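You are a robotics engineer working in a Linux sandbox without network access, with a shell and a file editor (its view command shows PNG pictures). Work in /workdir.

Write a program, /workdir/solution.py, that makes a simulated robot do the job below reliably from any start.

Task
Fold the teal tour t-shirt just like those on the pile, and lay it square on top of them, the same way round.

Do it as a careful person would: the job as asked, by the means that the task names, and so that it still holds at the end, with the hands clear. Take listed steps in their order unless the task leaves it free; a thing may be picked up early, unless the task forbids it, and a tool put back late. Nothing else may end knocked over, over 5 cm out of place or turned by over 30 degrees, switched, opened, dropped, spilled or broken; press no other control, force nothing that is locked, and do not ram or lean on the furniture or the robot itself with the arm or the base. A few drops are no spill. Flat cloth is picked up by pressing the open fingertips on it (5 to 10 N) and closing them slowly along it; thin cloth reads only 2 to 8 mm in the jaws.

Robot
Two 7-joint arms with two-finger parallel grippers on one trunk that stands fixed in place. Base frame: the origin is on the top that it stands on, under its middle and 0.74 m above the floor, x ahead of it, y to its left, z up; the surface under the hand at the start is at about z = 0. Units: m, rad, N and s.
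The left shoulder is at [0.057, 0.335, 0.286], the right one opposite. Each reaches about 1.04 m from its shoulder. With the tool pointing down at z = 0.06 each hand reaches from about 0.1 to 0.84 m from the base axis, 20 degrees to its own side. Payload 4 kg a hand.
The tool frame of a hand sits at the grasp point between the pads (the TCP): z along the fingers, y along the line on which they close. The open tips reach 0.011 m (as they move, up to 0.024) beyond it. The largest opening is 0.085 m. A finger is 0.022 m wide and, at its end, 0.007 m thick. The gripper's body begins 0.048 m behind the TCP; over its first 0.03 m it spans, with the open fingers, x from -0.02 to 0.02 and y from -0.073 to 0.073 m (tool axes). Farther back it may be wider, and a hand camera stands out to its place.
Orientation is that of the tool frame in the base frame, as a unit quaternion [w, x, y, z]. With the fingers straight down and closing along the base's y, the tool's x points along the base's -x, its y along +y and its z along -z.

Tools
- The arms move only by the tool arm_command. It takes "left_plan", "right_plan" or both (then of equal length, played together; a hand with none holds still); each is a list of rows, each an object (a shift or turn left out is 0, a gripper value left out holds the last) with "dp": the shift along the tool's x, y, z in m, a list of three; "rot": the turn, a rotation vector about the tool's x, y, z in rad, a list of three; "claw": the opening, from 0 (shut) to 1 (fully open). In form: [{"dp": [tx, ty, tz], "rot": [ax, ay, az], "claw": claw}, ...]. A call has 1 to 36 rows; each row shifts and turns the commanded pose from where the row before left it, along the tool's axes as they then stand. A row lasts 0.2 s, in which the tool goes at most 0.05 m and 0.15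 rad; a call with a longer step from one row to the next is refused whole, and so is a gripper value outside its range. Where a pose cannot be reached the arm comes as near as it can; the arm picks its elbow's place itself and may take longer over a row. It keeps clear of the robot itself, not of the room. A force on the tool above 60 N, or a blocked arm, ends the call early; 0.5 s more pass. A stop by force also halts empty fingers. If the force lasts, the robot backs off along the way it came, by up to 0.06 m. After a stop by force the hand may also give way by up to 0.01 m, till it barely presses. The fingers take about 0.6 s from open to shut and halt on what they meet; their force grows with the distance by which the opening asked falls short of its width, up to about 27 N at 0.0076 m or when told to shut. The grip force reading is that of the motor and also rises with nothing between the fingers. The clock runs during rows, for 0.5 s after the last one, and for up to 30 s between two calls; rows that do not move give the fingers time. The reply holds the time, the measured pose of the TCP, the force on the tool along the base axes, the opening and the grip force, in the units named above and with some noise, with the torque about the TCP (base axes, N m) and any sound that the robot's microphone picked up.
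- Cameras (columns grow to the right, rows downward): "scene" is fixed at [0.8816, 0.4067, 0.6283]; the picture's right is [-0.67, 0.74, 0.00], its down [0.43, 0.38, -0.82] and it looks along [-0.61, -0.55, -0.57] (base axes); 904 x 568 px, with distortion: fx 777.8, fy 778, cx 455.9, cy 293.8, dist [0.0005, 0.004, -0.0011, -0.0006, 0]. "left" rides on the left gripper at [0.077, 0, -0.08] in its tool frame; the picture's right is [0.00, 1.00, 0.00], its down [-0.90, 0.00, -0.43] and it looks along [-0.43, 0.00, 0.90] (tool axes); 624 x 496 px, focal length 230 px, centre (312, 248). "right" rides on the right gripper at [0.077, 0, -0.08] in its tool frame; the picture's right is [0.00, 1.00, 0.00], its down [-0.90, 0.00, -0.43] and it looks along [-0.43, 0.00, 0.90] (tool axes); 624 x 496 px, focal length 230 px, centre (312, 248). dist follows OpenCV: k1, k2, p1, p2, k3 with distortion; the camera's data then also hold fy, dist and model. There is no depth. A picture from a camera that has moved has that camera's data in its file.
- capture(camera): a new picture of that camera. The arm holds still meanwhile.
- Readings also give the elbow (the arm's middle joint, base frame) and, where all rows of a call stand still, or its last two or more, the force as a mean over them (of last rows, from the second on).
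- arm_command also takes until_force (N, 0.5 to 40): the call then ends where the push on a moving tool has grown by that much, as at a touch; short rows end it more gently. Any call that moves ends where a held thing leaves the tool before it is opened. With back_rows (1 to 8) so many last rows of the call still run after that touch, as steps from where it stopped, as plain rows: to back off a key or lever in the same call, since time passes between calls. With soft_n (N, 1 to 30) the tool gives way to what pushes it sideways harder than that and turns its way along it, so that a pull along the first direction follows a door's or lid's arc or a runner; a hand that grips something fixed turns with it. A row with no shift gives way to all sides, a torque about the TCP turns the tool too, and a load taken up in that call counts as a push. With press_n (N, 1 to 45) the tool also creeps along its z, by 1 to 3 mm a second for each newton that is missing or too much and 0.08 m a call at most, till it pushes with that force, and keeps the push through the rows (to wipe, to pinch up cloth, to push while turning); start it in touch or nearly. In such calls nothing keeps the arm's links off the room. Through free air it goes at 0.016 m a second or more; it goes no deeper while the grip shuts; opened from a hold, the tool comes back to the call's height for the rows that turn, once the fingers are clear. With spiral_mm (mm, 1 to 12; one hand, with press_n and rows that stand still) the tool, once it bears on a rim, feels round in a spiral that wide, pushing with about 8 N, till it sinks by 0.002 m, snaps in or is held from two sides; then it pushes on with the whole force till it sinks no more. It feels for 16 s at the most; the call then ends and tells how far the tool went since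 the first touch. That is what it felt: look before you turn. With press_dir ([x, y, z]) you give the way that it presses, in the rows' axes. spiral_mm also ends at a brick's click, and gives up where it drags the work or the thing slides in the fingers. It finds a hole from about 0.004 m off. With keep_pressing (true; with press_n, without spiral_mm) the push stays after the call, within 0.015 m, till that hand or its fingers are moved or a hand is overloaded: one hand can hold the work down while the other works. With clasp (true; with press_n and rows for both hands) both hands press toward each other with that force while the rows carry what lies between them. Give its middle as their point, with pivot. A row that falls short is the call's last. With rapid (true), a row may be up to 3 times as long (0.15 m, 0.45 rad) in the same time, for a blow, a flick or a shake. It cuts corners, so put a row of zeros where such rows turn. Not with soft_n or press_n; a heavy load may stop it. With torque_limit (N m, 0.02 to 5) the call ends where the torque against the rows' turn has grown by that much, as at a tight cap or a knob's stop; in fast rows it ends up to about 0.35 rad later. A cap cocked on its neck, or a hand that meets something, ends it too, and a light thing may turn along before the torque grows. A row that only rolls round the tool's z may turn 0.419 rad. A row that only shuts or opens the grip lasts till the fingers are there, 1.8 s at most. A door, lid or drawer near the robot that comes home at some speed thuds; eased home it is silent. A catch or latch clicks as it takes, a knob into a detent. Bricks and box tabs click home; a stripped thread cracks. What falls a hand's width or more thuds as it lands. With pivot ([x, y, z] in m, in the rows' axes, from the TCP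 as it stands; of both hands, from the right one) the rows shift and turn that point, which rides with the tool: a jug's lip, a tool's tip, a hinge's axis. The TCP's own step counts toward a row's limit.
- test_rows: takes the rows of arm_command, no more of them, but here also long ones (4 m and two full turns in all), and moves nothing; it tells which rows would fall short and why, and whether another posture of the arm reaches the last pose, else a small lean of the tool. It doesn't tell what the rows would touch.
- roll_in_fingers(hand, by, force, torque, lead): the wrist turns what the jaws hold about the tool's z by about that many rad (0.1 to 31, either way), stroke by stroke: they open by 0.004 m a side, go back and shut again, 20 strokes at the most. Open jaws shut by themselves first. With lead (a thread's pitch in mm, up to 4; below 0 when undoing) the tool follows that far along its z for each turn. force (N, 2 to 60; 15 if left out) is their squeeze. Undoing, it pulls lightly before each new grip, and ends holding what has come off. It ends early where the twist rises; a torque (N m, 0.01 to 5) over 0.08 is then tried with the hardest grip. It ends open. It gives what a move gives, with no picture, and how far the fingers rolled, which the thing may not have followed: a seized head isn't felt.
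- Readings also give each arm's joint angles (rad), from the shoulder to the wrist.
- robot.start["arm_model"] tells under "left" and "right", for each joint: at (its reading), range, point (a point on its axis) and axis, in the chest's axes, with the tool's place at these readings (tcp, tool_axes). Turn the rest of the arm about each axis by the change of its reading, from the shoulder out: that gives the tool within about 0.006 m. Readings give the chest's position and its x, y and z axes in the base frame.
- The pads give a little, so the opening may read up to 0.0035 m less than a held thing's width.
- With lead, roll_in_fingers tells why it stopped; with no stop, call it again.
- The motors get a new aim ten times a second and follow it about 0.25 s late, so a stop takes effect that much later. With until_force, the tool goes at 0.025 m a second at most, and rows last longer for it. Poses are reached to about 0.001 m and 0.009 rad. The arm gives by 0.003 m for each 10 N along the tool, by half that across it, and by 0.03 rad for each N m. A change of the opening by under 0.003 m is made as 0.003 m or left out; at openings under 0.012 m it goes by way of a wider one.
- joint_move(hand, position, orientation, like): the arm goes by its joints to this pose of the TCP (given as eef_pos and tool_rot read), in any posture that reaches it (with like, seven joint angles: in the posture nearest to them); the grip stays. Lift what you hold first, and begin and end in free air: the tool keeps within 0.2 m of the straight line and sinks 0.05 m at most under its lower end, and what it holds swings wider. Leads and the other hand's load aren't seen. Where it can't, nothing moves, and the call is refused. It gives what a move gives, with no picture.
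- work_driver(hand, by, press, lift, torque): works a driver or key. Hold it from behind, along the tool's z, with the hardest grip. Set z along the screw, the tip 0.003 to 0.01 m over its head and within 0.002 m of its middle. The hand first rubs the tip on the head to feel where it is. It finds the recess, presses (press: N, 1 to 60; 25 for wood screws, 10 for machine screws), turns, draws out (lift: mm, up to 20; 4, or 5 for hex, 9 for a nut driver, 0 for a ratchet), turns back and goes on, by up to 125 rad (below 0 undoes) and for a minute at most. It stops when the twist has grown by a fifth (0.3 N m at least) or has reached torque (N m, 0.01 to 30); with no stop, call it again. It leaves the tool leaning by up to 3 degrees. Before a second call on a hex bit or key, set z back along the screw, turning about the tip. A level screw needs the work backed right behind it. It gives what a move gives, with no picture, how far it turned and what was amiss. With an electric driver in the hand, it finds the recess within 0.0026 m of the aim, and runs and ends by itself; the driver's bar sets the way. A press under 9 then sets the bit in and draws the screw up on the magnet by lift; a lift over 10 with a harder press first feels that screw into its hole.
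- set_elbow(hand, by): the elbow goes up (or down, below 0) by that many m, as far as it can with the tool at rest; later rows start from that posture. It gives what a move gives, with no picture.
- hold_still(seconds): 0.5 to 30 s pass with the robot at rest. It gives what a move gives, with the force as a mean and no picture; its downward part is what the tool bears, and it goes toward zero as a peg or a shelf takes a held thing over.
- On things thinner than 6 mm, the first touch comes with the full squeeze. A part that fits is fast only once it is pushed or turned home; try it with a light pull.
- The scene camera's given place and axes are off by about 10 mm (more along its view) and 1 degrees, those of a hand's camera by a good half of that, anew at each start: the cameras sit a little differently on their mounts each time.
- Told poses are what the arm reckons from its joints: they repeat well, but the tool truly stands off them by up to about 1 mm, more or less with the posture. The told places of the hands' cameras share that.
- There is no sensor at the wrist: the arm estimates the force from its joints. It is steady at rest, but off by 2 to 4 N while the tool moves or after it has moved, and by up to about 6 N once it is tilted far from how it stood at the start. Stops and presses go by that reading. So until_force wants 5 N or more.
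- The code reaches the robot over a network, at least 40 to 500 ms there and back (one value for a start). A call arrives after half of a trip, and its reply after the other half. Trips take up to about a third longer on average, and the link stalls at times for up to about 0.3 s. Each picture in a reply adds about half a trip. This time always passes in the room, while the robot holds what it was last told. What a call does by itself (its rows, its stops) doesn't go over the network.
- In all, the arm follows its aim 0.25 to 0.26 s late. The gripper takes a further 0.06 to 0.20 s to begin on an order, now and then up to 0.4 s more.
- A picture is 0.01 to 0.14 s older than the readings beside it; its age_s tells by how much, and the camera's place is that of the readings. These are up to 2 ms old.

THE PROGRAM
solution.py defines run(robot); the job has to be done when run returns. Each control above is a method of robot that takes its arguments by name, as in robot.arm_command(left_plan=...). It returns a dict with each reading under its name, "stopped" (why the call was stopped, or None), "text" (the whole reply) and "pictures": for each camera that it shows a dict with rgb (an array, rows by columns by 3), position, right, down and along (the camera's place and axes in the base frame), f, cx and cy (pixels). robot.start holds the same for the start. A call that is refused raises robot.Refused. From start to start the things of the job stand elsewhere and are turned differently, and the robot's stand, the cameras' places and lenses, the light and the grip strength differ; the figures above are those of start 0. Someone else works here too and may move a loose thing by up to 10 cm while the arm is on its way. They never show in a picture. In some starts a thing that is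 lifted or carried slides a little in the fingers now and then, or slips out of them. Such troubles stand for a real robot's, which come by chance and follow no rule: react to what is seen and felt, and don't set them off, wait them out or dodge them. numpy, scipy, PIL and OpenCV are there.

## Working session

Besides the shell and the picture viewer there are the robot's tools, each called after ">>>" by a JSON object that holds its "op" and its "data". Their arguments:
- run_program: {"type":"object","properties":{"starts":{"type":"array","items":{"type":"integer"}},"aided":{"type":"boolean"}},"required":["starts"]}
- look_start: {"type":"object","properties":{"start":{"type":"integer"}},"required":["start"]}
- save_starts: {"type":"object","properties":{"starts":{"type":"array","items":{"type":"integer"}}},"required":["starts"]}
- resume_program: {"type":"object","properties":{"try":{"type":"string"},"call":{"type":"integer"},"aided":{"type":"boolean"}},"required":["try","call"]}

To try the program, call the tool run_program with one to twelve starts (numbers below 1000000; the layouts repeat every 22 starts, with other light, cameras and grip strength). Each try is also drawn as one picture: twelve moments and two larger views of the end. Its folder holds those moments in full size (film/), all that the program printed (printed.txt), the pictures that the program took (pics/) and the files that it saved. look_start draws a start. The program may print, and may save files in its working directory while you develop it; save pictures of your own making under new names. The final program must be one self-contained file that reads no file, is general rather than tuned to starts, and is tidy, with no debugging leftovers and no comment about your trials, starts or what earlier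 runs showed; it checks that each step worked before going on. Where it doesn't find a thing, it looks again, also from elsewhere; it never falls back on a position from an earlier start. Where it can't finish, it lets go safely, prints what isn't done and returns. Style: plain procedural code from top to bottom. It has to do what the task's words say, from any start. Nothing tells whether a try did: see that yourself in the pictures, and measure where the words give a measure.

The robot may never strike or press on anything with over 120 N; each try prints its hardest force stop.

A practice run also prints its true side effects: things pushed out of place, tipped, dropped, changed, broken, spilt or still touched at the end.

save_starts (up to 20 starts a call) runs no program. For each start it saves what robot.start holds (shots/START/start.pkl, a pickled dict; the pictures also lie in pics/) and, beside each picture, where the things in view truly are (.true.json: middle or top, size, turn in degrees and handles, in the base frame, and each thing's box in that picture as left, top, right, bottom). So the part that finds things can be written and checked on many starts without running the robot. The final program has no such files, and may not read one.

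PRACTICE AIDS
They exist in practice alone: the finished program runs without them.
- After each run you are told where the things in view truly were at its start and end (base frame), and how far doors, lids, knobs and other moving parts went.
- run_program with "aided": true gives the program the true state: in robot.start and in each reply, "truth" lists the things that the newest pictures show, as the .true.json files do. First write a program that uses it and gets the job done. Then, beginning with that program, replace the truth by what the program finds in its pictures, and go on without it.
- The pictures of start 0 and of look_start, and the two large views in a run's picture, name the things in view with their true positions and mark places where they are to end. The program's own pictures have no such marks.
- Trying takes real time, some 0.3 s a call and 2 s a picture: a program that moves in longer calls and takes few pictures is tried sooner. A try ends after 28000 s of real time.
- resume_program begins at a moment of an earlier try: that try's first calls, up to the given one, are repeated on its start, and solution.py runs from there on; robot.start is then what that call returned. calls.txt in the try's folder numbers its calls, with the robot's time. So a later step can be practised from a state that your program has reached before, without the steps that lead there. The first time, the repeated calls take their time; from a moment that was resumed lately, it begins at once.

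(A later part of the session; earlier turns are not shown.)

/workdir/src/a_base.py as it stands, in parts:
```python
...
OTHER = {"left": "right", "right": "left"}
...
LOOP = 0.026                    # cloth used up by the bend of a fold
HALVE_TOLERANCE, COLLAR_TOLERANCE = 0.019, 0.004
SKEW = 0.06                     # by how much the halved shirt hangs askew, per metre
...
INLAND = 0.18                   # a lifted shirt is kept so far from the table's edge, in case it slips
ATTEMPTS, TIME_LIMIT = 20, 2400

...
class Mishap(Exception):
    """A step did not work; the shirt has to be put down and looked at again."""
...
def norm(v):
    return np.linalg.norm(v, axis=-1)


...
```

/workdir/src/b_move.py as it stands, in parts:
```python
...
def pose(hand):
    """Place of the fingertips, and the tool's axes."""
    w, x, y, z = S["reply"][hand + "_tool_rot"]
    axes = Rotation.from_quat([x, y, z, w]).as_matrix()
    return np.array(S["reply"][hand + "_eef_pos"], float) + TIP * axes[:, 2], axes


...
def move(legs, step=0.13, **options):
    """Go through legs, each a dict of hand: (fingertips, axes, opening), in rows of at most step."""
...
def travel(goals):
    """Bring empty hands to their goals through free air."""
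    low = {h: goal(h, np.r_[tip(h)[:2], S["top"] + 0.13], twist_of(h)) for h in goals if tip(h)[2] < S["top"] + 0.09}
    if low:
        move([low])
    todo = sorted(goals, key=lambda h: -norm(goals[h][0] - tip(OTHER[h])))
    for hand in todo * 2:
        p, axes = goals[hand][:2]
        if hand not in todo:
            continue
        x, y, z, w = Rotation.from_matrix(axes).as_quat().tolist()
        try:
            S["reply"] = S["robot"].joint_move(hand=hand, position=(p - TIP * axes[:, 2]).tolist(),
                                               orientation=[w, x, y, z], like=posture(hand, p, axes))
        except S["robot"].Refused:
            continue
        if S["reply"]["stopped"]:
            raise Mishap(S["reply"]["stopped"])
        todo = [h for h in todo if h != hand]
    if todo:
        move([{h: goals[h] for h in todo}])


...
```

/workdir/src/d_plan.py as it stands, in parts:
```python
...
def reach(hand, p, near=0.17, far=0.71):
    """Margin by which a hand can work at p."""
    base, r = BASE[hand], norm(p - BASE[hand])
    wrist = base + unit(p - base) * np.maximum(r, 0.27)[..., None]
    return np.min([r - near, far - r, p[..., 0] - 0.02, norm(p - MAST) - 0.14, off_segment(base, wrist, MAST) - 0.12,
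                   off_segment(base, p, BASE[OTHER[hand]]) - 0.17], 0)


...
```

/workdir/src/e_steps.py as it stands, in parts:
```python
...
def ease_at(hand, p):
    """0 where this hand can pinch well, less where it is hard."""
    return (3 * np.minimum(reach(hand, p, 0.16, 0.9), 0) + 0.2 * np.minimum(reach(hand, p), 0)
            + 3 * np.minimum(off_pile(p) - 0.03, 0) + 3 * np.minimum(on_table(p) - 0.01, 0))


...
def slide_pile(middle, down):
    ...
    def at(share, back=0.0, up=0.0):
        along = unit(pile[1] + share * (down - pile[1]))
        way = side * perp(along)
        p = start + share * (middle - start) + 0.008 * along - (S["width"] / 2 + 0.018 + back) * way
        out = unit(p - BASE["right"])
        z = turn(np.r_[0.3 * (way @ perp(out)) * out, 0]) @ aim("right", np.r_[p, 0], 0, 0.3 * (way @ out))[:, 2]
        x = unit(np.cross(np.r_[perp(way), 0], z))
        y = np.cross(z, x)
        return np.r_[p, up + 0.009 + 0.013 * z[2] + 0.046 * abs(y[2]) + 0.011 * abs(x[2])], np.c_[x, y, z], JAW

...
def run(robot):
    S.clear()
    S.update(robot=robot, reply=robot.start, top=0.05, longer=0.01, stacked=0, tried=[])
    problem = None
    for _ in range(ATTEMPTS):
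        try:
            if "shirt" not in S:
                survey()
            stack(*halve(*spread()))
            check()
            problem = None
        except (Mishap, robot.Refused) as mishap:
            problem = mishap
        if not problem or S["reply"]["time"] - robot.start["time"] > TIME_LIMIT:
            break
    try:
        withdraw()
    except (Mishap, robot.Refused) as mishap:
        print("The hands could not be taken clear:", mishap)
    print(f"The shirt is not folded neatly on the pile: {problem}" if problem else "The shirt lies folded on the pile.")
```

```bash
cd /workdir; cat dev/build.sh; cat dev/tail.py; cat dev/x21.py; cat dev/wr.py; cat dev/rej.py; ls dev; ls runs | tail -30
```

```text
#!/bin/sh
# usage: build.sh [extra tail files]  -> solution.py
cd /workdir; cat src/a_base.py src/b_move.py src/c_see.py src/d_plan.py src/e_steps.py "$@" > ${OUT:-solution.py}


# ======== development logging ========
import time, pickle, traceback
D = {'k': 0, 't0': time.time(), 'T': None, 'P': None}
def log(*a):
    with open('log.txt', 'a') as f: print(*a, file=f)
def r3(v): return np.round(np.array(v, float), 3).tolist()
def truth(r):
    layers = [(r3(x['centre']), x['yaw']) for x in r.get('truth') or [] if 'folded' in x['name'] and 'teal' not in x['name']]
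    if layers: D['layers'] = layers
    for x in r.get('truth') or []:
        if 'teal' in x['name']: D['T'] = x
        elif 'folded' in x['name'] and x['centre'][2] > 0.04:
            if D['P'] is None or D['P']['centre'] != x['centre']: log('   PILE', x['centre'], x['yaw'])
            D['P'] = x
class Spy:
    def __init__(s, robot): s.robot, s.start, s.Refused = robot, robot.start, robot.Refused; truth(robot.start); s.n = 0
    def note(s, r, tag):
        import sys
        f, names = sys._getframe(2), []
        while f and len(names) < 3:
            if f.f_code.co_name not in ('move', 'wrapped', 'sweep'): names.append(f.f_code.co_name)
            f = f.f_back
        truth(r); S['reply'] = r; s.n += 1
        log(s.n, '<'.join(names[:2]), tag, 'w%.0f' % (time.time() - D['t0']), 't', r.get('time'), (r.get('stopped') or '')[:110], *['| %s %s F%s g%.4f' % (h[0], r3(tip(h)), np.round(r[h + '_contact_force']).astype(int).tolist(), gap(h)) for h in HANDS])
        log('     Q', *[np.round(r[h + '_joint angles'], 2).tolist() for h in HANDS])
        if 'short' in r['text'] or 'clear of' in r['text']: log('   TEXT', r['text'][:300].replace('\n', ' '))
        return r
    def arm_command(s, **k):
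        if time.time() - D['t0'] > WALL: raise TimeoutError('wall')
        want = {}
        for h in HANDS:
            p, R = np.array(S['reply'][h + '_eef_pos']), pose(h)[1]
            for row in k.get(h + '_plan', []): p, R = p + R @ row['dp'], R @ turn(row['rot'])
            want[h] = p
        r = s.note(s.robot.arm_command(**k), '/%d' % len(k.get('left_plan') or k['right_plan']))
        e = [norm(want[h] - r[h + '_eef_pos']) for h in HANDS]
        if max(e) > 0.009 and not r['stopped']: log('   ERR', r3(e))
        return r
    def joint_move(s, **k):
        try: return s.note(s.robot.joint_move(**k), k['hand'][0])
        except s.Refused as e: log('   REFUSED', k['hand'], r3(k['position']), str(e)[:200]); raise
    def capture(s, **k):
        r = s.robot.capture(**k); truth(r); s.n += 1; return r
def save(name, image, marks=(), outline=None, data=None):
    v = np.uint8(np.clip(image, 0, 255)); px = lambda P: tuple(map(int, (np.array(P[:2]) - CORNER)[::-1] / RES + 0.5))
    if outline is not None:
        for P in outline: cv2.circle(v, px(P), 0, (255, 255, 255), -1)
    if D['T']:
        for P in D['T']['own_corners'] + [D['T']['neck']]: cv2.circle(v, px(P), 2, (255, 0, 0), -1)
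    for P in marks: cv2.circle(v, px(P), 3, (255, 255, 255), 1)
    D['k'] += 1; D['last'] = ('top%02d_%s.png' % (D['k'], name), v); cv2.imwrite(D['last'][0], v[60:500, 30:620][::-1, ::-1, ::-1])
    pickle.dump(dict(data=data, T=D['T'], P=D['P'], S={k: v for k, v in S.items() if k not in ('robot', 'reply', 'inside')}), open('look%02d_%s.pkl' % (D['k'], name), 'wb'))
    log('  SAVE', D['k'], name, D['T'] and {k: D['T'][k] for k in ('own_corners', 'neck', 'top_z', 'corners')})
def mark(points, colour=(255, 255, 0)):
    if 'last' in D:
        for P in points: cv2.circle(D['last'][1], tuple(map(int, (np.array(P[:2]) - CORNER)[::-1] / RES + 0.5)), 3, colour, 1)
        cv2.imwrite(D['last'][0], D['last'][1][60:500, 30:620][::-1, ::-1, ::-1])
def hook(name, after=None, before=None):
    old = globals()[name]
    def wrapped(*a, **k):
        if before: before(*a, **k)
        try: r = old(*a, **k)
        except Mishap as e:
            if not hasattr(e, 'told'): e.told = 1; log('  MISHAP', name, e)
            raise
        if after: after(r, *a, **k)
        return r
    globals()[name] = wrapped
def stage(name): return lambda *a, **k: (D.update(stage=name), log('==', name))
for n in ('pick_up', 'hang', 'lay_between', 'halve', 'stack', 'check', 'survey'): hook(n, before=stage(n))
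hook('spread')
hook('check', lambda r: log('  CHECK passed'))
hook('find_shirt', lambda r, views, z: save(D['stage'], from_above(views[-1], z), outline=r and r['outline'][::2], data=views))
hook('find_collar', lambda r, s, *a: log('  COLLAR %.4f' % r[0], r[1] is not None and r3(r[1])))
hook('pinch', before=lambda poses, *a: mark([p[0] for p in poses.values()]))
hook('lay_between', lambda r, h, u: log('  LINE', h, u, r3(r), 'held', D.get('held')))
hook('lay_between', before=lambda *a: D.update(held=D['T'] and ['%s %.2f' % (['h0', 'h1', 'u0', 'u1'][d.argmin()], d.min()) for d in [norm(np.array(D['T']['own_corners']) - tip(h)) for h in HANDS]]))
hook('spread', lambda r: log('  SPREAD side', r[1]))
def told_pile(r, *a):
    log('  PILEFIT', r3(place(S['pile'], 0, S['length'] / 2)), '%.1f' % (np.degrees(angle(S['pile'][1])) + 90), r3([S['width'], S['length'], S['top']]), 'margins', [round(float(v[1]), 3) for k in ('hang', 'spread', 'halve') for v in S[k].values()])
hook('measure_pile', told_pile)
def in_frame(F):
    T = D['T']
    if not T: return ''
    C = np.array(sorted((r3(within(F, np.array(p[:2]))) for p in T['corners']), key=lambda p: (p[1] > 0.2, p[0])))
    return 'corners %s hem %s sleeves %s neck %s top %.3f open %.2f' % (C.tolist(), *[sorted(r3(within(F, np.array(p[:2]))) for p in Q) for Q in (T['own_corners'][:2], T['own_corners'][2:], [T['neck']])], T['top_z'], T['lies_open'])
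hook('halved_frame', lambda r, s: log('  HALVED L %.3f' % r[1], 'top', r3([within(r[0], s['points'])[1][abs(within(r[0], s['points'])[0] - a) < 0.005].min(initial=1) for a in (-.2, -.137, -.077, 0, .077, .137, .2)]), in_frame(r[0])))
def side_view():
    if not SIDEVIEW or norm(place(S['pile'], 0.25, 0.18) - BASE['left']) < 0.62: return []
    travel({'right': parked('right')}); travel({'left': goal('left', np.r_[place(S['pile'], 0.25, 0.18), 0.11], 0, lean=1.25)}); return [capture('left')]
def result(name):
    view = over_pile(); image = from_above(view, S['top'] + 0.015); extra = [view] + side_view()
    save(name, image, outline=folded_outline(S['pile'], S['width'], S['length']), data=extra)
    mask = materials(image, S['inside'] > 0.03)[0] & (S['inside'] > -0.1) & (off_pile(GRID) < 0.15)
    for f in find_prints(ink_in(image, mask)): log('  RESULT sun', r3(within(S['pile'], place(f, 0, SUN_V))), 'turn %.1f' % np.degrees(wrap(angle(f[1]) - angle(S['pile'][1]))))
    log('  RESULT', name, 'out %.3f' % off_pile(contour(ndi.binary_opening(mask, iterations=2))).max(), in_frame(S['pile']))
def after_stack(r, *a):
    result('stacked')
    D['stacks'] = D.get('stacks', 0) + 1
    if D['stacks'] >= STACKS: globals()['TIME_LIMIT'] = 0
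hook('stack', after_stack)
hook('slide_pile', lambda r, m, d: (log('  SLID', r3(m), '%.1f' % (np.degrees(angle(d)) + 90)), view_from('right', place(S['pile'], 0, SUN_V), 0.45), log('  LAYERS', D.get('layers'))), lambda *a: log('== slide', D.get('layers')))
real_run = run
def run(robot):
    D['t0'] = time.time()
    try: variant(robot); real_run(Spy(robot))
    except Exception: log(traceback.format_exc()); print(traceback.format_exc()[-400:])
WALL, STACKS, SIDEVIEW = 3300, 1, []
def variant(robot): pass
WALL, SIDEVIEW, STACKS = 7000, 1, 4
def pat():
    spots = [np.r_[place(S['pile'], u, v), S['top'] + 0.024] for u, v in ((0.1, 0.07), (0.1, 0.2), (0.1, 0.32), (-0.1, 0.32), (-0.1, 0.2), (-0.1, 0.07))]
    travel({'left': parked('left')}); travel({'right': goal('right', spots[0] + [0, 0, 0.12], 0, 0.05)})
    for p in spots:
        q, axes, o = goal('right', p, 0, 0.05)
        move([{'right': (q + [0, 0, up], axes, o)} for up in (0.065, 0.03, 0, 0)], 0.04)
        move([{'right': (q + [0, 0, up], axes, o)} for up in (0.03, 0.065)], 0.04)
    move([{'right': shifted('right', [0, 0, 0.05], JAW)}], 0.04)
_check = check
def check():
    _check()
    if not D.get('forced'):
        log('== pat'); pat(); result('patted')
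    if not D.get('forced') and S['reply']['time'] < 560 and S['stacked'] == 1:
        D['forced'] = 1; log('  MISHAP forced'); raise Mishap('forced')
import sys,glob,pickle,re,os
exec(''.join(open('/workdir/src/%s.py'%n).read() for n in('a_base','b_move','c_see','d_plan','e_steps')))
T=[]
for f in sorted(sum([glob.glob(g) for g in sys.argv[1:]],[])):
    L=pickle.load(open(f,'rb')); S.clear(); S.update(L['S']); S['inside']=on_table(GRID); P=S['pile']
    res=0.00125; v,u=np.meshgrid(np.arange(-0.03,0.40,res),np.arange(-0.17,0.17,res),indexing='ij')
    im=from_above(L['data'][0],S['top']+0.022,place(P,u[...,None],v[...,None]))
    g=np.log(im[...,2]); ink=ndi.binary_dilation(im[...,0]>0.8*im[...,2],iterations=5)
    zone=(abs(u)<0.118)&(v>0.04)&(v<0.335)&(np.hypot(u/0.1,v/0.105)>1)&~ink
    w=(~ink).astype(float); sm=lambda s:ndi.gaussian_filter(g*w,s)/np.maximum(ndi.gaussian_filter(w,s),1e-3)
    d=sm(2)-sm(8); sc=[np.percentile(-d[zone],99.5),np.percentile(-d[zone],98),(d[zone]<-0.08).sum()*res**2*1e4]
    out=np.uint8(np.clip(im*110/np.median(im[...,1][zone]),0,255))[...,::-1].copy(); out[zone&(d<-0.08)]=(0,0,255)
    cv2.putText(out,'%s %.2f %.2f %.1f'%((re.sub(r'.*start(\d+)/look(\d+).*',r'\1_\2',f),*sc)),(2,14),0,0.5,(255,255,255),1); T.append((sc[2],out))
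T=[t[1] for t in sorted(T,key=lambda t:t[0])]; T+=[T[0]*0]*(-len(T)%7)
cv2.imwrite('pics/z0.png',np.vstack([np.hstack(T[i:i+7]) for i in range(0,len(T),7)]))
import sys,glob,pickle,re,os
exec(''.join(open('/workdir/src/%s.py'%n).read() for n in('a_base','b_move','c_see','d_plan','e_steps')))
T=[]
for d in sorted(sum([glob.glob(g) for g in sys.argv[1:]],[])):
    Ls=[l for l in open(d+'/log.txt') if l.startswith(('  LINE','  SAVE','  SPREAD','== '))]
    for i,l in enumerate(Ls):
        m=re.match(r"  LINE (\w+) (-?1) .*held \['(\w+) ([\d.]+)', '(\w+) ([\d.]+)'",l)
        if not m or i+2>=len(Ls) or 'SAVE' not in Ls[i+1]: continue
        hand,sl=m.group(1),int(m.group(2)); held=m.group(3) if hand=='left' else m.group(5); other=m.group(5) if hand=='left' else m.group(3)
        good=max(float(m.group(4)),float(m.group(6)))<=0.05 and held[1]==other[1] and held[0]!=other[0]
        right=good and held==('u0' if sl==1 else 'u1'); acc='SPREAD' in Ls[i+2]
        print(d[5:],hand[0],sl,held,other,'good' if good else '-', 'right' if right else '-', 'ACC' if acc else '-',end=' ')
        if good and not acc and (right or 'ALL' in os.environ):
            k=int(Ls[i+1].split()[1]); L=pickle.load(open(d+'/look%02d_lay_between.pkl'%k,'rb')); S.clear(); S.update(L['S']); S['inside']=on_table(GRID)
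            sh=find_shirt(L['data'],0.006); mis,c=find_collar(sh); fr=(c[:2],heading(c[2])); sp=shoulders(c)
            mg={s: side_margin(s) + 9 * min(both(sp[s][0], sp[-s][0], 0.14, 0.8) + 0.015, 0) for s in SIDES}
            why='ink%d mis%.1f sl%.2f sv%d mg%.3f rm%.2f'%(max(k.sum() for k in sh['inks']),mis*1e3,min(c[3:5]),sleeves_out(sh,fr),max(mg.values()),min(room(p) for p,_ in sp.values())); print(why,end='')
            im=cv2.imread(d+'/top%02d_lay_between.png'%k)[30:400,60:530].copy(); cv2.putText(im,d.split('start')[1]+'_%d %s%d'%(k,hand[0],sl),(3,16),0,0.6,(0,255,255),1); cv2.putText(im,why,(3,360),0,0.55,(0,0,0),2); T.append(im)
        print()
T+=[T[0]*0]*(-len(T)%4)
cv2.imwrite('pics/t0.png',np.vstack([np.hstack(T[i:i+4]) for i in range(0,len(T),4)]))
build.sh
cal.pkl
cal.py
chk.py
col.py
col_t.py
colr.py
e1.py
e2.py
e3.py
e4.py
e5.py
e6.py
e7.py
fit.py
fit2.py
half_t.py
hang_t.py
kin.py
lay.py
lay_t.py
lib0.py
lib1.py
lib2.py
lib3.py
m1.py
m2.py
m3.py
m4.py
m5.py
mock5.py
mock6.py
mock7.py
mockrun.py
moves.py
ortho.py
plan_h.py
plan_s.py
plan_t.py
rej.py
res.py
see_t.py
see_u.py
sh_t.py
sheet.py
states.py
stk.py
story.py
tab.py
tab2.py
tail.py
tops.py
v1.py
v2.py
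v3.py
vis3.py
world.pkl
wr.py
x15.py
x16.py
x17.py
x18.py
x19.py
x20.py
x21.py
zoom.py
018_start91
018_start92
018_start94
018_start95
018_start98
019_start103
020_start110
020_start111
020_start112
020_start115
020_start118
020_start121
020_start123
020_start124
020_start125
020_start127
020_start128
020_start130
021_start135
021_start136
021_start138
021_start139
021_start141
021_start142
021_start143
021_start144
021_start148
021_start149
021_start151
021_start329
```

```bash
cd /workdir; mkdir -p old/r021; cp src/*.py old/r021/; cat dev/story.py; python dev/story.py 'runs/021_start143' 'runs/020_start121' 2>&1 | cut -c1-260 | head -80; grep -h PILEFIT runs/021_start143/log.txt | head -2;  grep -h PILEFIT runs/020_start121/log.txt | head -2; cat dev/mock6.py
```

```text
import sys,glob,re
for d in sorted(glob.glob(sys.argv[1]),key=lambda d:int(d.split('start')[-1])):
    out=[];w=0
    for l in open(d+'/log.txt'):
        m=re.search(r' w(\d+) t',l)
        if m: w=m.group(1)
        s=l.strip()
        if s.startswith('=='): out.append({'hang':'h','pick_up':'P','lay_between':'L','survey':''}.get(s.split()[1],s.split()[1].upper()+'@%s'%w))
        elif s.startswith('LINE'): out.append(re.sub(r"LINE (\w)\w+ (-?1) .*held (.*)",r"\1\2\3",s).replace("'",""))
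        elif s.startswith('COLLAR'): out.append('c'+s.split()[1][3:]+'(%s)'%','.join(x.strip()[:4] for x in s.split(',')[3:5]))
        elif s.startswith('MISHAP'): out.append('!!'+s[7:70]+'\n    ')
        elif s.startswith(('HALVED','VARIANT','SPREAD')): out.append(' '.join(s.split()[:3]))
        elif s.startswith('CHECK'): out.append('PASS')
    print(d.split('start')[-1],'(%d)'%(int(d.split('start')[-1])%22),' '.join(out),'END@%s'%w)
143 (11)  P h h L l1[u1 0.10, h1 0.05] c085(1.05,0.22) h L r-1[h1 0.02, u1 0.01] c019(0.41,0.52) h L r-1[h1 0.02, u1 0.03] c015(0.45,0.52) SPREAD side 1 HALVE@1879 c031(0.46,0.30) HALVED L 0.347 STACK@2514 CHECK@2947 !!check the shirt does not match the pile i
     P h h L r1[h1 0.07, u1 0.10] c069(0.53,1.11) h L r-1[u0 0.01, h0 0.07] c064(0.33,1.53) h L l1[u1 0.01, h1 0.01] c016(0.44,0.65) h L l-1[u1 0.02, h1 0.02] c019(0.41,0.52) SPREAD side -1 HALVE@5627 c011(0.39,0.47) HALVED L 0.358 STACK@5991 CHECK@6244 PASS P
  PILEFIT [0.62, 0.028] 122.9 [0.273, 0.358, 0.051] margins [0.027, 0.023, 0.015, -0.003, 0.003, 0.008, -0.034, -0.008]
  PILEFIT [0.621, 0.028] 122.9 [0.273, 0.358, 0.051] margins [0.027, 0.023, 0.015, -0.003, 0.003, 0.008, -0.034, -0.008]
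  PILEFIT [0.621, 0.027] 122.6 [0.272, 0.357, 0.054] margins [0.026, 0.023, 0.015, -0.0, 0.004, 0.008, -0.034, -0.008]
  PILEFIT [0.621, 0.027] 122.7 [0.272, 0.357, 0.054] margins [0.026, 0.023, 0.015, -0.0, 0.004, 0.008, -0.034, -0.008]
import sys,os,pickle; sys.path[:0]=['/workdir/dev']
import kin
exec(''.join(open('/workdir/src/%s.py'%n).read() for n in('a_base','b_move','c_see','d_plan','e_steps')))
W=pickle.load(open('/workdir/dev/world.pkl','rb')); st={}
HALF=[(0,0.021),(0.04,0.017),(0.062,0.009),(0.077,0),(0.206,0.066),(0.361,0.189),(0.268,0.305),(0.23,0.286),(0.233,0.665)]; FULL=HALF+[(-u,v) for u,v in HALF[::-1]]
def poly(P):
    m=np.zeros(GRID.shape[:2],np.uint8); cv2.fillPoly(m,[np.int32(((np.array(P)-CORNER)/RES)[:,::-1].round())],1); return m>0
def find_shirt(views,z):
    k=st['state']; ink=np.zeros(GRID.shape[:2])
    if k=='gone': return None
    if k=='heap': c=np.array(w['heap']['centre'][:2]); m=(norm(GRID-c)<0.1)|poly([w['heap']['neck'][:2],c+[0,0.06],w['heap']['own_corners'][0][:2],c-[0,0.06]])
    if k=='hang': f=S['hang'][st['hand']][0]; v=st['v']; m=poly([place(f,0.04,v),place(f,0.08,v+0.25),place(f,-0.08,v+0.25)]+([place(f,-0.08,v)] if st['n']%2==0 else []))
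    if k=='diag':
        m=poly([place(st['F'],*p) for p in FULL])&((GRID-st['end'])@st['out']>-0.02)
        if st['face']>0: ink[norm(GRID-place(st['F'],0,SUN_V))<0.03]=1
    if k=='half': m=poly([place(st['F'],*p) for p in FULL])&(within(st['F'],GRID)[1]<0.351)
    hid=off_pile(GRID)<0.015; m&=~hid&(S['inside']>-0.01)
    return dict(mask=m,points=GRID[m],outline=contour(m),hidden=hid,inks=[ink])
def capture(h): return h,None
calibrate=lambda v:None; find_table=lambda v:(w['N'],w['d']); pile_height=lambda a,v:0.055; from_above=lambda *a:None; materials=lambda *a:(None,GRID[...,0]>9); print_frame=lambda s:st['F']
def find_pile(v,near=None):
    if near: return near,0.273,0.357
    d=heading(np.radians(w['pile']['yaw']-90)); return (np.array(w['pile']['centre'][:2])-0.175*d,d),0.273,0.357
def check(): over_pile()
oh,ol,ov=hang,lay_between,lay
def hang(h,low): st.update(state='hang',hand=h,n=st['n']+1,v=0.1 if st['n']==0 else 0.0); return oh(h,low)
def lay_between(h,u):
    f=ol(h,u); n=f[1]; x=u*perp(n); o=f[0]-0.365*x; st['lays']=st.get('lays',0)+1; print('   lay',h,u)
    a,b=o+0.035*x+0.135*n,o+0.32*x+0.40*n; l=unit(b-a); d=perp(l)*np.sign(perp(l)@-n); st.update(state='diag',F=((a+b)/2-0.066*d,d),end=f[0],out=n,face=CHIR if st['lays']==1 else 1); return f
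def lay(end,out,track,*a):
    ov(end,out,track,*a); st.update(state='half',F=(end[:2]-HOLD_V*out,out))
    want={h:end[:2]+SIDE[h]*end[4]/2*heading(end[3]) for h in HANDS}
    short=max(norm(goal(h,np.r_[want[h]+s*out,end[2]+z],0)[0][:2]-want[h]-s*out) for h in HANDS for s,z in track)
    if short>0.01: print('   clipped by %.3f'%short,sys._getframe(1).f_code.co_name)
def halved_frame(s): return st['F'],0.35
def halve(spots,side,old=halve): print('   halve side',side,'t %.0f'%m.t); return old(spots,side)
class M(kin.Mock):
    def arm_command(s,**k):
        s.flag=False; r=super().arm_command(**k)
        if s.flag:
            f=sys._getframe(2); names=[]
            while f and f.f_code.co_name!='run': names.append(f.f_code.co_name); f=f.f_back
            print('        in','<'.join(names[:4]),[np.round(r[h+'_eef_pos'],2).tolist() for h in HANDS],[r[h+'_joint angles'] for h in HANDS] if V else '')
        return r
SLEEVE=os.environ.get('SLEEVE'); CHIR=int(os.environ.get('CHIR',1)); V=os.environ.get('V'); ATTEMPTS=1
for i in (list(map(int,sys.argv[1:])) or range(22)):
    w=W[i]; m=M(i); m.start['time']=0; st.clear(); st.update(state='heap',n=0); print('=====',i); run(m); print('   t %.0f'%m.t)
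```

```bash
cd /workdir; python - <<'EOF'
import re
def sub(path, old, new):
    s=open(path).read(); assert s.count(old)==1,(path,old,s.count(old)); open(path,'w').write(s.replace(old,new))
A,B,C,D,E=['src/%s.py'%n for n in('a_base','b_move','c_see','d_plan','e_steps')]
sub(A,"HALVE_TOLERANCE, COLLAR_TOLERANCE = 0.019, 0.004","HALVE_TOLERANCE, COLLAR_TOLERANCE = 0.015, 0.004\nCREASE_TOLERANCE = 0.00025      # area of deep creases on top, in square metres")
sub(A,"ATTEMPTS, TIME_LIMIT = 20, 2400","ATTEMPTS, TIME_LIMIT = 24, 3000")
sub(B,"""    if todo:
        move([{h: goals[h] for h in todo}])
""","""    if any(norm(goals[h][0] - goals.get(OTHER[h], pose(OTHER[h]))[0]) < 0.2 for h in todo):
        raise Mishap("the hands are in each other's way")
    if todo:
        move([{h: goals[h] for h in todo}])
""")
sub(E,"return (3 * np.minimum(reach(hand, p, 0.16, 0.9), 0)","return (8 * np.minimum(reach(hand, p, 0.16, 0.9), 0)")
sub(E,"up + 0.009 + 0.013 * z[2]","up + 0.005 + 0.013 * z[2]")
sub(E,"longer=0.01, stacked=0, tried=[])","longer=0.017, stacked=0, tried=[], refused=[])")
EOF
sed -n '/^def hang/,/^def lay_between/p' src/e_steps.py >/dev/null; grep -n "== hang" -A14 runs/021_start148/log.txt | grep -v "  Q" | tail -60 | cut -c1-230
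```

```text
523-== lay_between
--
560:== hang
561-276 hang<spread /21 w5383 t 758.6  | l [0.402, -0.407, 0.802] F[0, -2, -5] g0.0020 | r [0.251, -0.659, 0.45] F[2, 2, 0] g0.0403
563-277 hang<spread /16 w5430 t 763.1  | l [0.351, 0.287, 0.441] F[0, -2, -1] g0.0020 | r [0.251, -0.66, 0.45] F[2, 2, -1] g0.0403
565-278 travel<view_from r w5471 t 768.1  | l [0.351, 0.287, 0.441] F[0, -2, -1] g0.0020 | r [0.299, -0.168, 0.36] F[2, -1, 1] g0.0403
567-  SAVE 25 hang {'own_corners': [[0.385, 0.016, 0.02], [0.312, -0.136, 0.002], [0.325, -0.156, 0.011], [0.335, 0.289, 0.443]], 'neck': [0.28, 0.181, 0.088], 'top_z': 0.465, 'corners': [[0.341, 0.293, 0.42], [0.29, 0.273, 0.326]
568-280 travel<pinch r w5505 t 771.9  | l [0.351, 0.287, 0.441] F[0, -2, -1] g0.0020 | r [0.345, -0.152, 0.143] F[-1, 0, 0] g0.0403
570-281 pinch<take /2 w5514 t 773.0  | l [0.351, 0.287, 0.441] F[0, -2, -1] g0.0020 | r [0.344, -0.153, 0.069] F[2, 1, -1] g0.0452
572-282 pinch<take /16 w5552 t 776.8  | l [0.351, 0.287, 0.441] F[0, -2, -1] g0.0020 | r [0.344, -0.152, 0.003] F[0, 1, 4] g0.0036
574-== lay_between
--
602:== hang
603-297 hang<spread /22 w5851 t 825.6  | l [0.411, -0.414, 0.796] F[0, -3, -4] g0.0036 | r [0.25, -0.66, 0.45] F[2, 0, 0] g0.0851
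605-298 hang<spread /16 w5886 t 829.6  | l [0.348, 0.288, 0.442] F[-2, -3, -1] g0.0036 | r [0.25, -0.66, 0.45] F[2, 0, 0] g0.0851
607-299 travel<view_from r w5929 t 834.6  | l [0.348, 0.288, 0.442] F[-2, -3, -1] g0.0036 | r [0.299, -0.168, 0.36] F[2, -1, -2] g0.0851
609-  SAVE 27 hang {'own_corners': [[0.379, 0.281, 0.422], [0.255, 0.237, 0.006], [0.366, -0.138, 0.002], [0.287, 0.106, 0.001]], 'neck': [0.391, -0.049, 0.019], 'top_z': 0.457, 'corners': [[0.36, 0.295, 0.413], [0.248, 0.243, 0.0
610-301 travel<pinch r w5958 t 837.8  | l [0.348, 0.288, 0.442] F[-2, -3, -1] g0.0036 | r [0.363, -0.119, 0.144] F[1, 0, 2] g0.0851
612-302 pinch<take /2 w5966 t 838.9  | l [0.348, 0.288, 0.442] F[-1, -3, -1] g0.0036 | r [0.363, -0.118, 0.069] F[2, 0, 0] g0.0452
614-303 pinch<take /16 w5998 t 842.7  | l [0.348, 0.288, 0.442] F[-1, -3, -1] g0.0036 | r [0.363, -0.117, 0.002] F[2, 0, 3] g0.0040
616-== lay_between
--
651:== hang
652-322 hang<spread /22 w6298 t 894.0 stopped in row 17 (left hand): the held thing left the tool; the commanded pose is now the measured one | l [0.332, -0.289, 0.798] F[-1, -2, -2] g0.0000 | r [0.25, -0.66, 0.45] F[2, 0, -1] g0.
654-  MISHAP hang stopped in row 17 (left hand): the held thing left the tool; the commanded pose is now the measured one
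655-323 open_hands<spread /3 w6306 t 895.4  | l [0.332, -0.289, 0.801] F[-1, -1, -3] g0.0851 | r [0.25, -0.66, 0.45] F[2, 0, -1] g0.0851
657-== pick_up
658-324 travel<look l w6308 t 898.9  | l [0.3, 0.057, 0.5] F[-1, -3, 0] g0.0851 | r [0.25, -0.66, 0.45] F[2, 1, -1] g0.0851
660-325 travel<look r w6311 t 902.3  | l [0.3, 0.056, 0.5] F[-1, -2, 0] g0.0851 | r [0.3, -0.344, 0.5] F[2, 0, 0] g0.0851
662-  SAVE 30 pick_up {'own_corners': [[0.39, -0.365, 0.004], [0.295, -0.32, 0.001], [0.34, -0.121, 0.001], [0.294, -0.218, 0.03]], 'neck': [0.176, -0.158, 0.002], 'top_z': 0.132, 'corners': [[0.333, -0.098, 0.005], [0.195, -0.083
663-328 travel<pick_up r w6318 t 906.3  | l [0.3, 0.056, 0.5] F[-1, -2, 0] g0.0851 | r [0.25, -0.66, 0.45] F[3, 1, -3] g0.0851
665-329 travel<pinch l w6322 t 910.2  | l [0.366, -0.364, 0.147] F[-1, -1, 0] g0.0851 | r [0.25, -0.66, 0.45] F[3, 1, -3] g0.0851
--
671:== hang
672-332 hang<spread /19 w6389 t 919.6  | l [0.407, -0.409, 0.799] F[-1, -2, -4] g0.0040 | r [0.25, -0.66, 0.45] F[3, 1, -2] g0.0851
674-333 hang<spread /16 w6419 t 923.7  | l [0.35, 0.288, 0.342] F[0, -2, 1] g0.0040 | r [0.251, -0.66, 0.45] F[3, 1, -3] g0.0851
676-334 travel<view_from r w6450 t 928.7  | l [0.35, 0.288, 0.341] F[-1, -2, 1] g0.0040 | r [0.299, -0.168, 0.36] F[1, 1, 2] g0.0851
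678-  SAVE 31 hang {'own_corners': [[0.378, 0.298, 0.341], [0.341, 0.167, 0.002], [0.31, -0.277, 0.004], [0.327, 0.121, 0.001]], 'neck': [0.425, -0.141, 0.002], 'top_z': 0.365, 'corners': [[0.378, 0.298, 0.341], [0.311, 0.293, 0.3
679-336 travel<pinch r w6477 t 933.3  | l [0.35, 0.288, 0.341] F[-1, -2, 1] g0.0040 | r [0.304, -0.255, 0.145] F[0, 1, -2] g0.0851
681-337 pinch<take /2 w6484 t 934.4  | l [0.35, 0.288, 0.341] F[-1, -2, 1] g0.0040 | r [0.303, -0.256, 0.069] F[1, 2, -1] g0.0452
683-338 pinch<take /16 w6512 t 938.2  | l [0.35, 0.288, 0.341] F[-1, -2, 1] g0.0040 | r [0.305, -0.254, 0.003] F[2, 0, 2] g0.0076
685:== hang
686-339 hang<spread /7 w6531 t 940.4  | l [0.248, 0.66, 0.45] F[0, -3, 0] g0.0851 | r [0.305, -0.254, 0.003] F[2, 0, 2] g0.0076
688-340 hang<spread /21 w6575 t 946.0  | l [0.249, 0.66, 0.449] F[-1, -3, 1] g0.0851 | r [0.365, 0.132, 0.799] F[-1, 2, 0] g0.0043
690-341 hang<spread /14 w6598 t 949.5  | l [0.249, 0.66, 0.449] F[-1, -3, 1] g0.0851 | r [0.37, -0.409, 0.44] F[1, -1, -1] g0.0040
692-342 travel<view_from l w6623 t 953.3  | l [0.301, 0.065, 0.36] F[0, -2, 1] g0.0851 | r [0.37, -0.409, 0.441] F[1, -1, -2] g0.0040
694-  SAVE 32 hang {'own_corners': [[0.389, 0.112, 0.002], [0.334, -0.225, 0.006], [0.357, -0.406, 0.452], [0.347, -0.106, 0.001]], 'neck': [0.399, -0.409, 0.12], 'top_z': 0.457, 'corners': [[0.438, 0.049, 0.004], [0.389, 0.112, 0
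695-344 travel<pinch l w6653 t 957.7  | l [0.392, 0.085, 0.143] F[-1, 0, 1] g0.0851 | r [0.37, -0.409, 0.441] F[1, -1, -2] g0.0040
697-345 pinch<take /2 w6660 t 958.8  | l [0.391, 0.086, 0.068] F[-1, -1, 0] g0.0452 | r [0.37, -0.409, 0.441] F[1, -1, -2] g0.0040
699-346 pinch<take /16 w6683 t 962.6  | l [0.392, 0.084, 0.002] F[-1, -1, 3] g0.0040 | r [0.37, -0.409, 0.441] F[1, -1, -2] g0.0040
--
739:== hang
740-365 hang<spread /20 w6916 t 1021.9  | l [0.411, -0.422, 0.795] F[0, -1, -4] g0.0040 | r [0.251, -0.66, 0.45] F[2, 0, -1] g0.0399
742-366 hang<spread /16 w6945 t 1025.9  | l [0.351, 0.278, 0.437] F[-1, -2, 0] g0.0040 | r [0.251, -0.66, 0.45] F[2, 0, -1] g0.0399
744-367 travel<view_from r w6970 t 1030.8  | l [0.352, 0.277, 0.438] F[-1, -2, 0] g0.0040 | r [0.298, -0.175, 0.36] F[0, 0, -1] g0.0399
746-  SAVE 34 hang {'own_corners': [[0.331, 0.049, 0.007], [0.429, -0.194, 0.002], [0.432, -0.116, 0.005], [0.34, 0.278, 0.435]], 'neck': [0.321, 0.192, 0.089], 'top_z': 0.453, 'corners': [[0.354, 0.289, 0.423], [0.308, 0.243, 0.1
747-369 travel<pinch r w6989 t 1034.8  | l [0.352, 0.277, 0.438] F[-1, -2, 0] g0.0040 | r [0.436, -0.17, 0.143] F[1, 1, -1] g0.0399
749-370 pinch<take /2 w6993 t 1035.8  | l [0.352, 0.277, 0.438] F[-1, -2, 0] g0.0040 | r [0.436, -0.171, 0.069] F[2, 0, -2] g0.0452
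751-371 pinch<take /16 w7011 t 1039.6  | l [0.352, 0.277, 0.438] F[-1, -2, 0] g0.0040 | r [0.437, -0.169, 0.002] F[0, 1, 4] g0.0023
753-== lay_between
```

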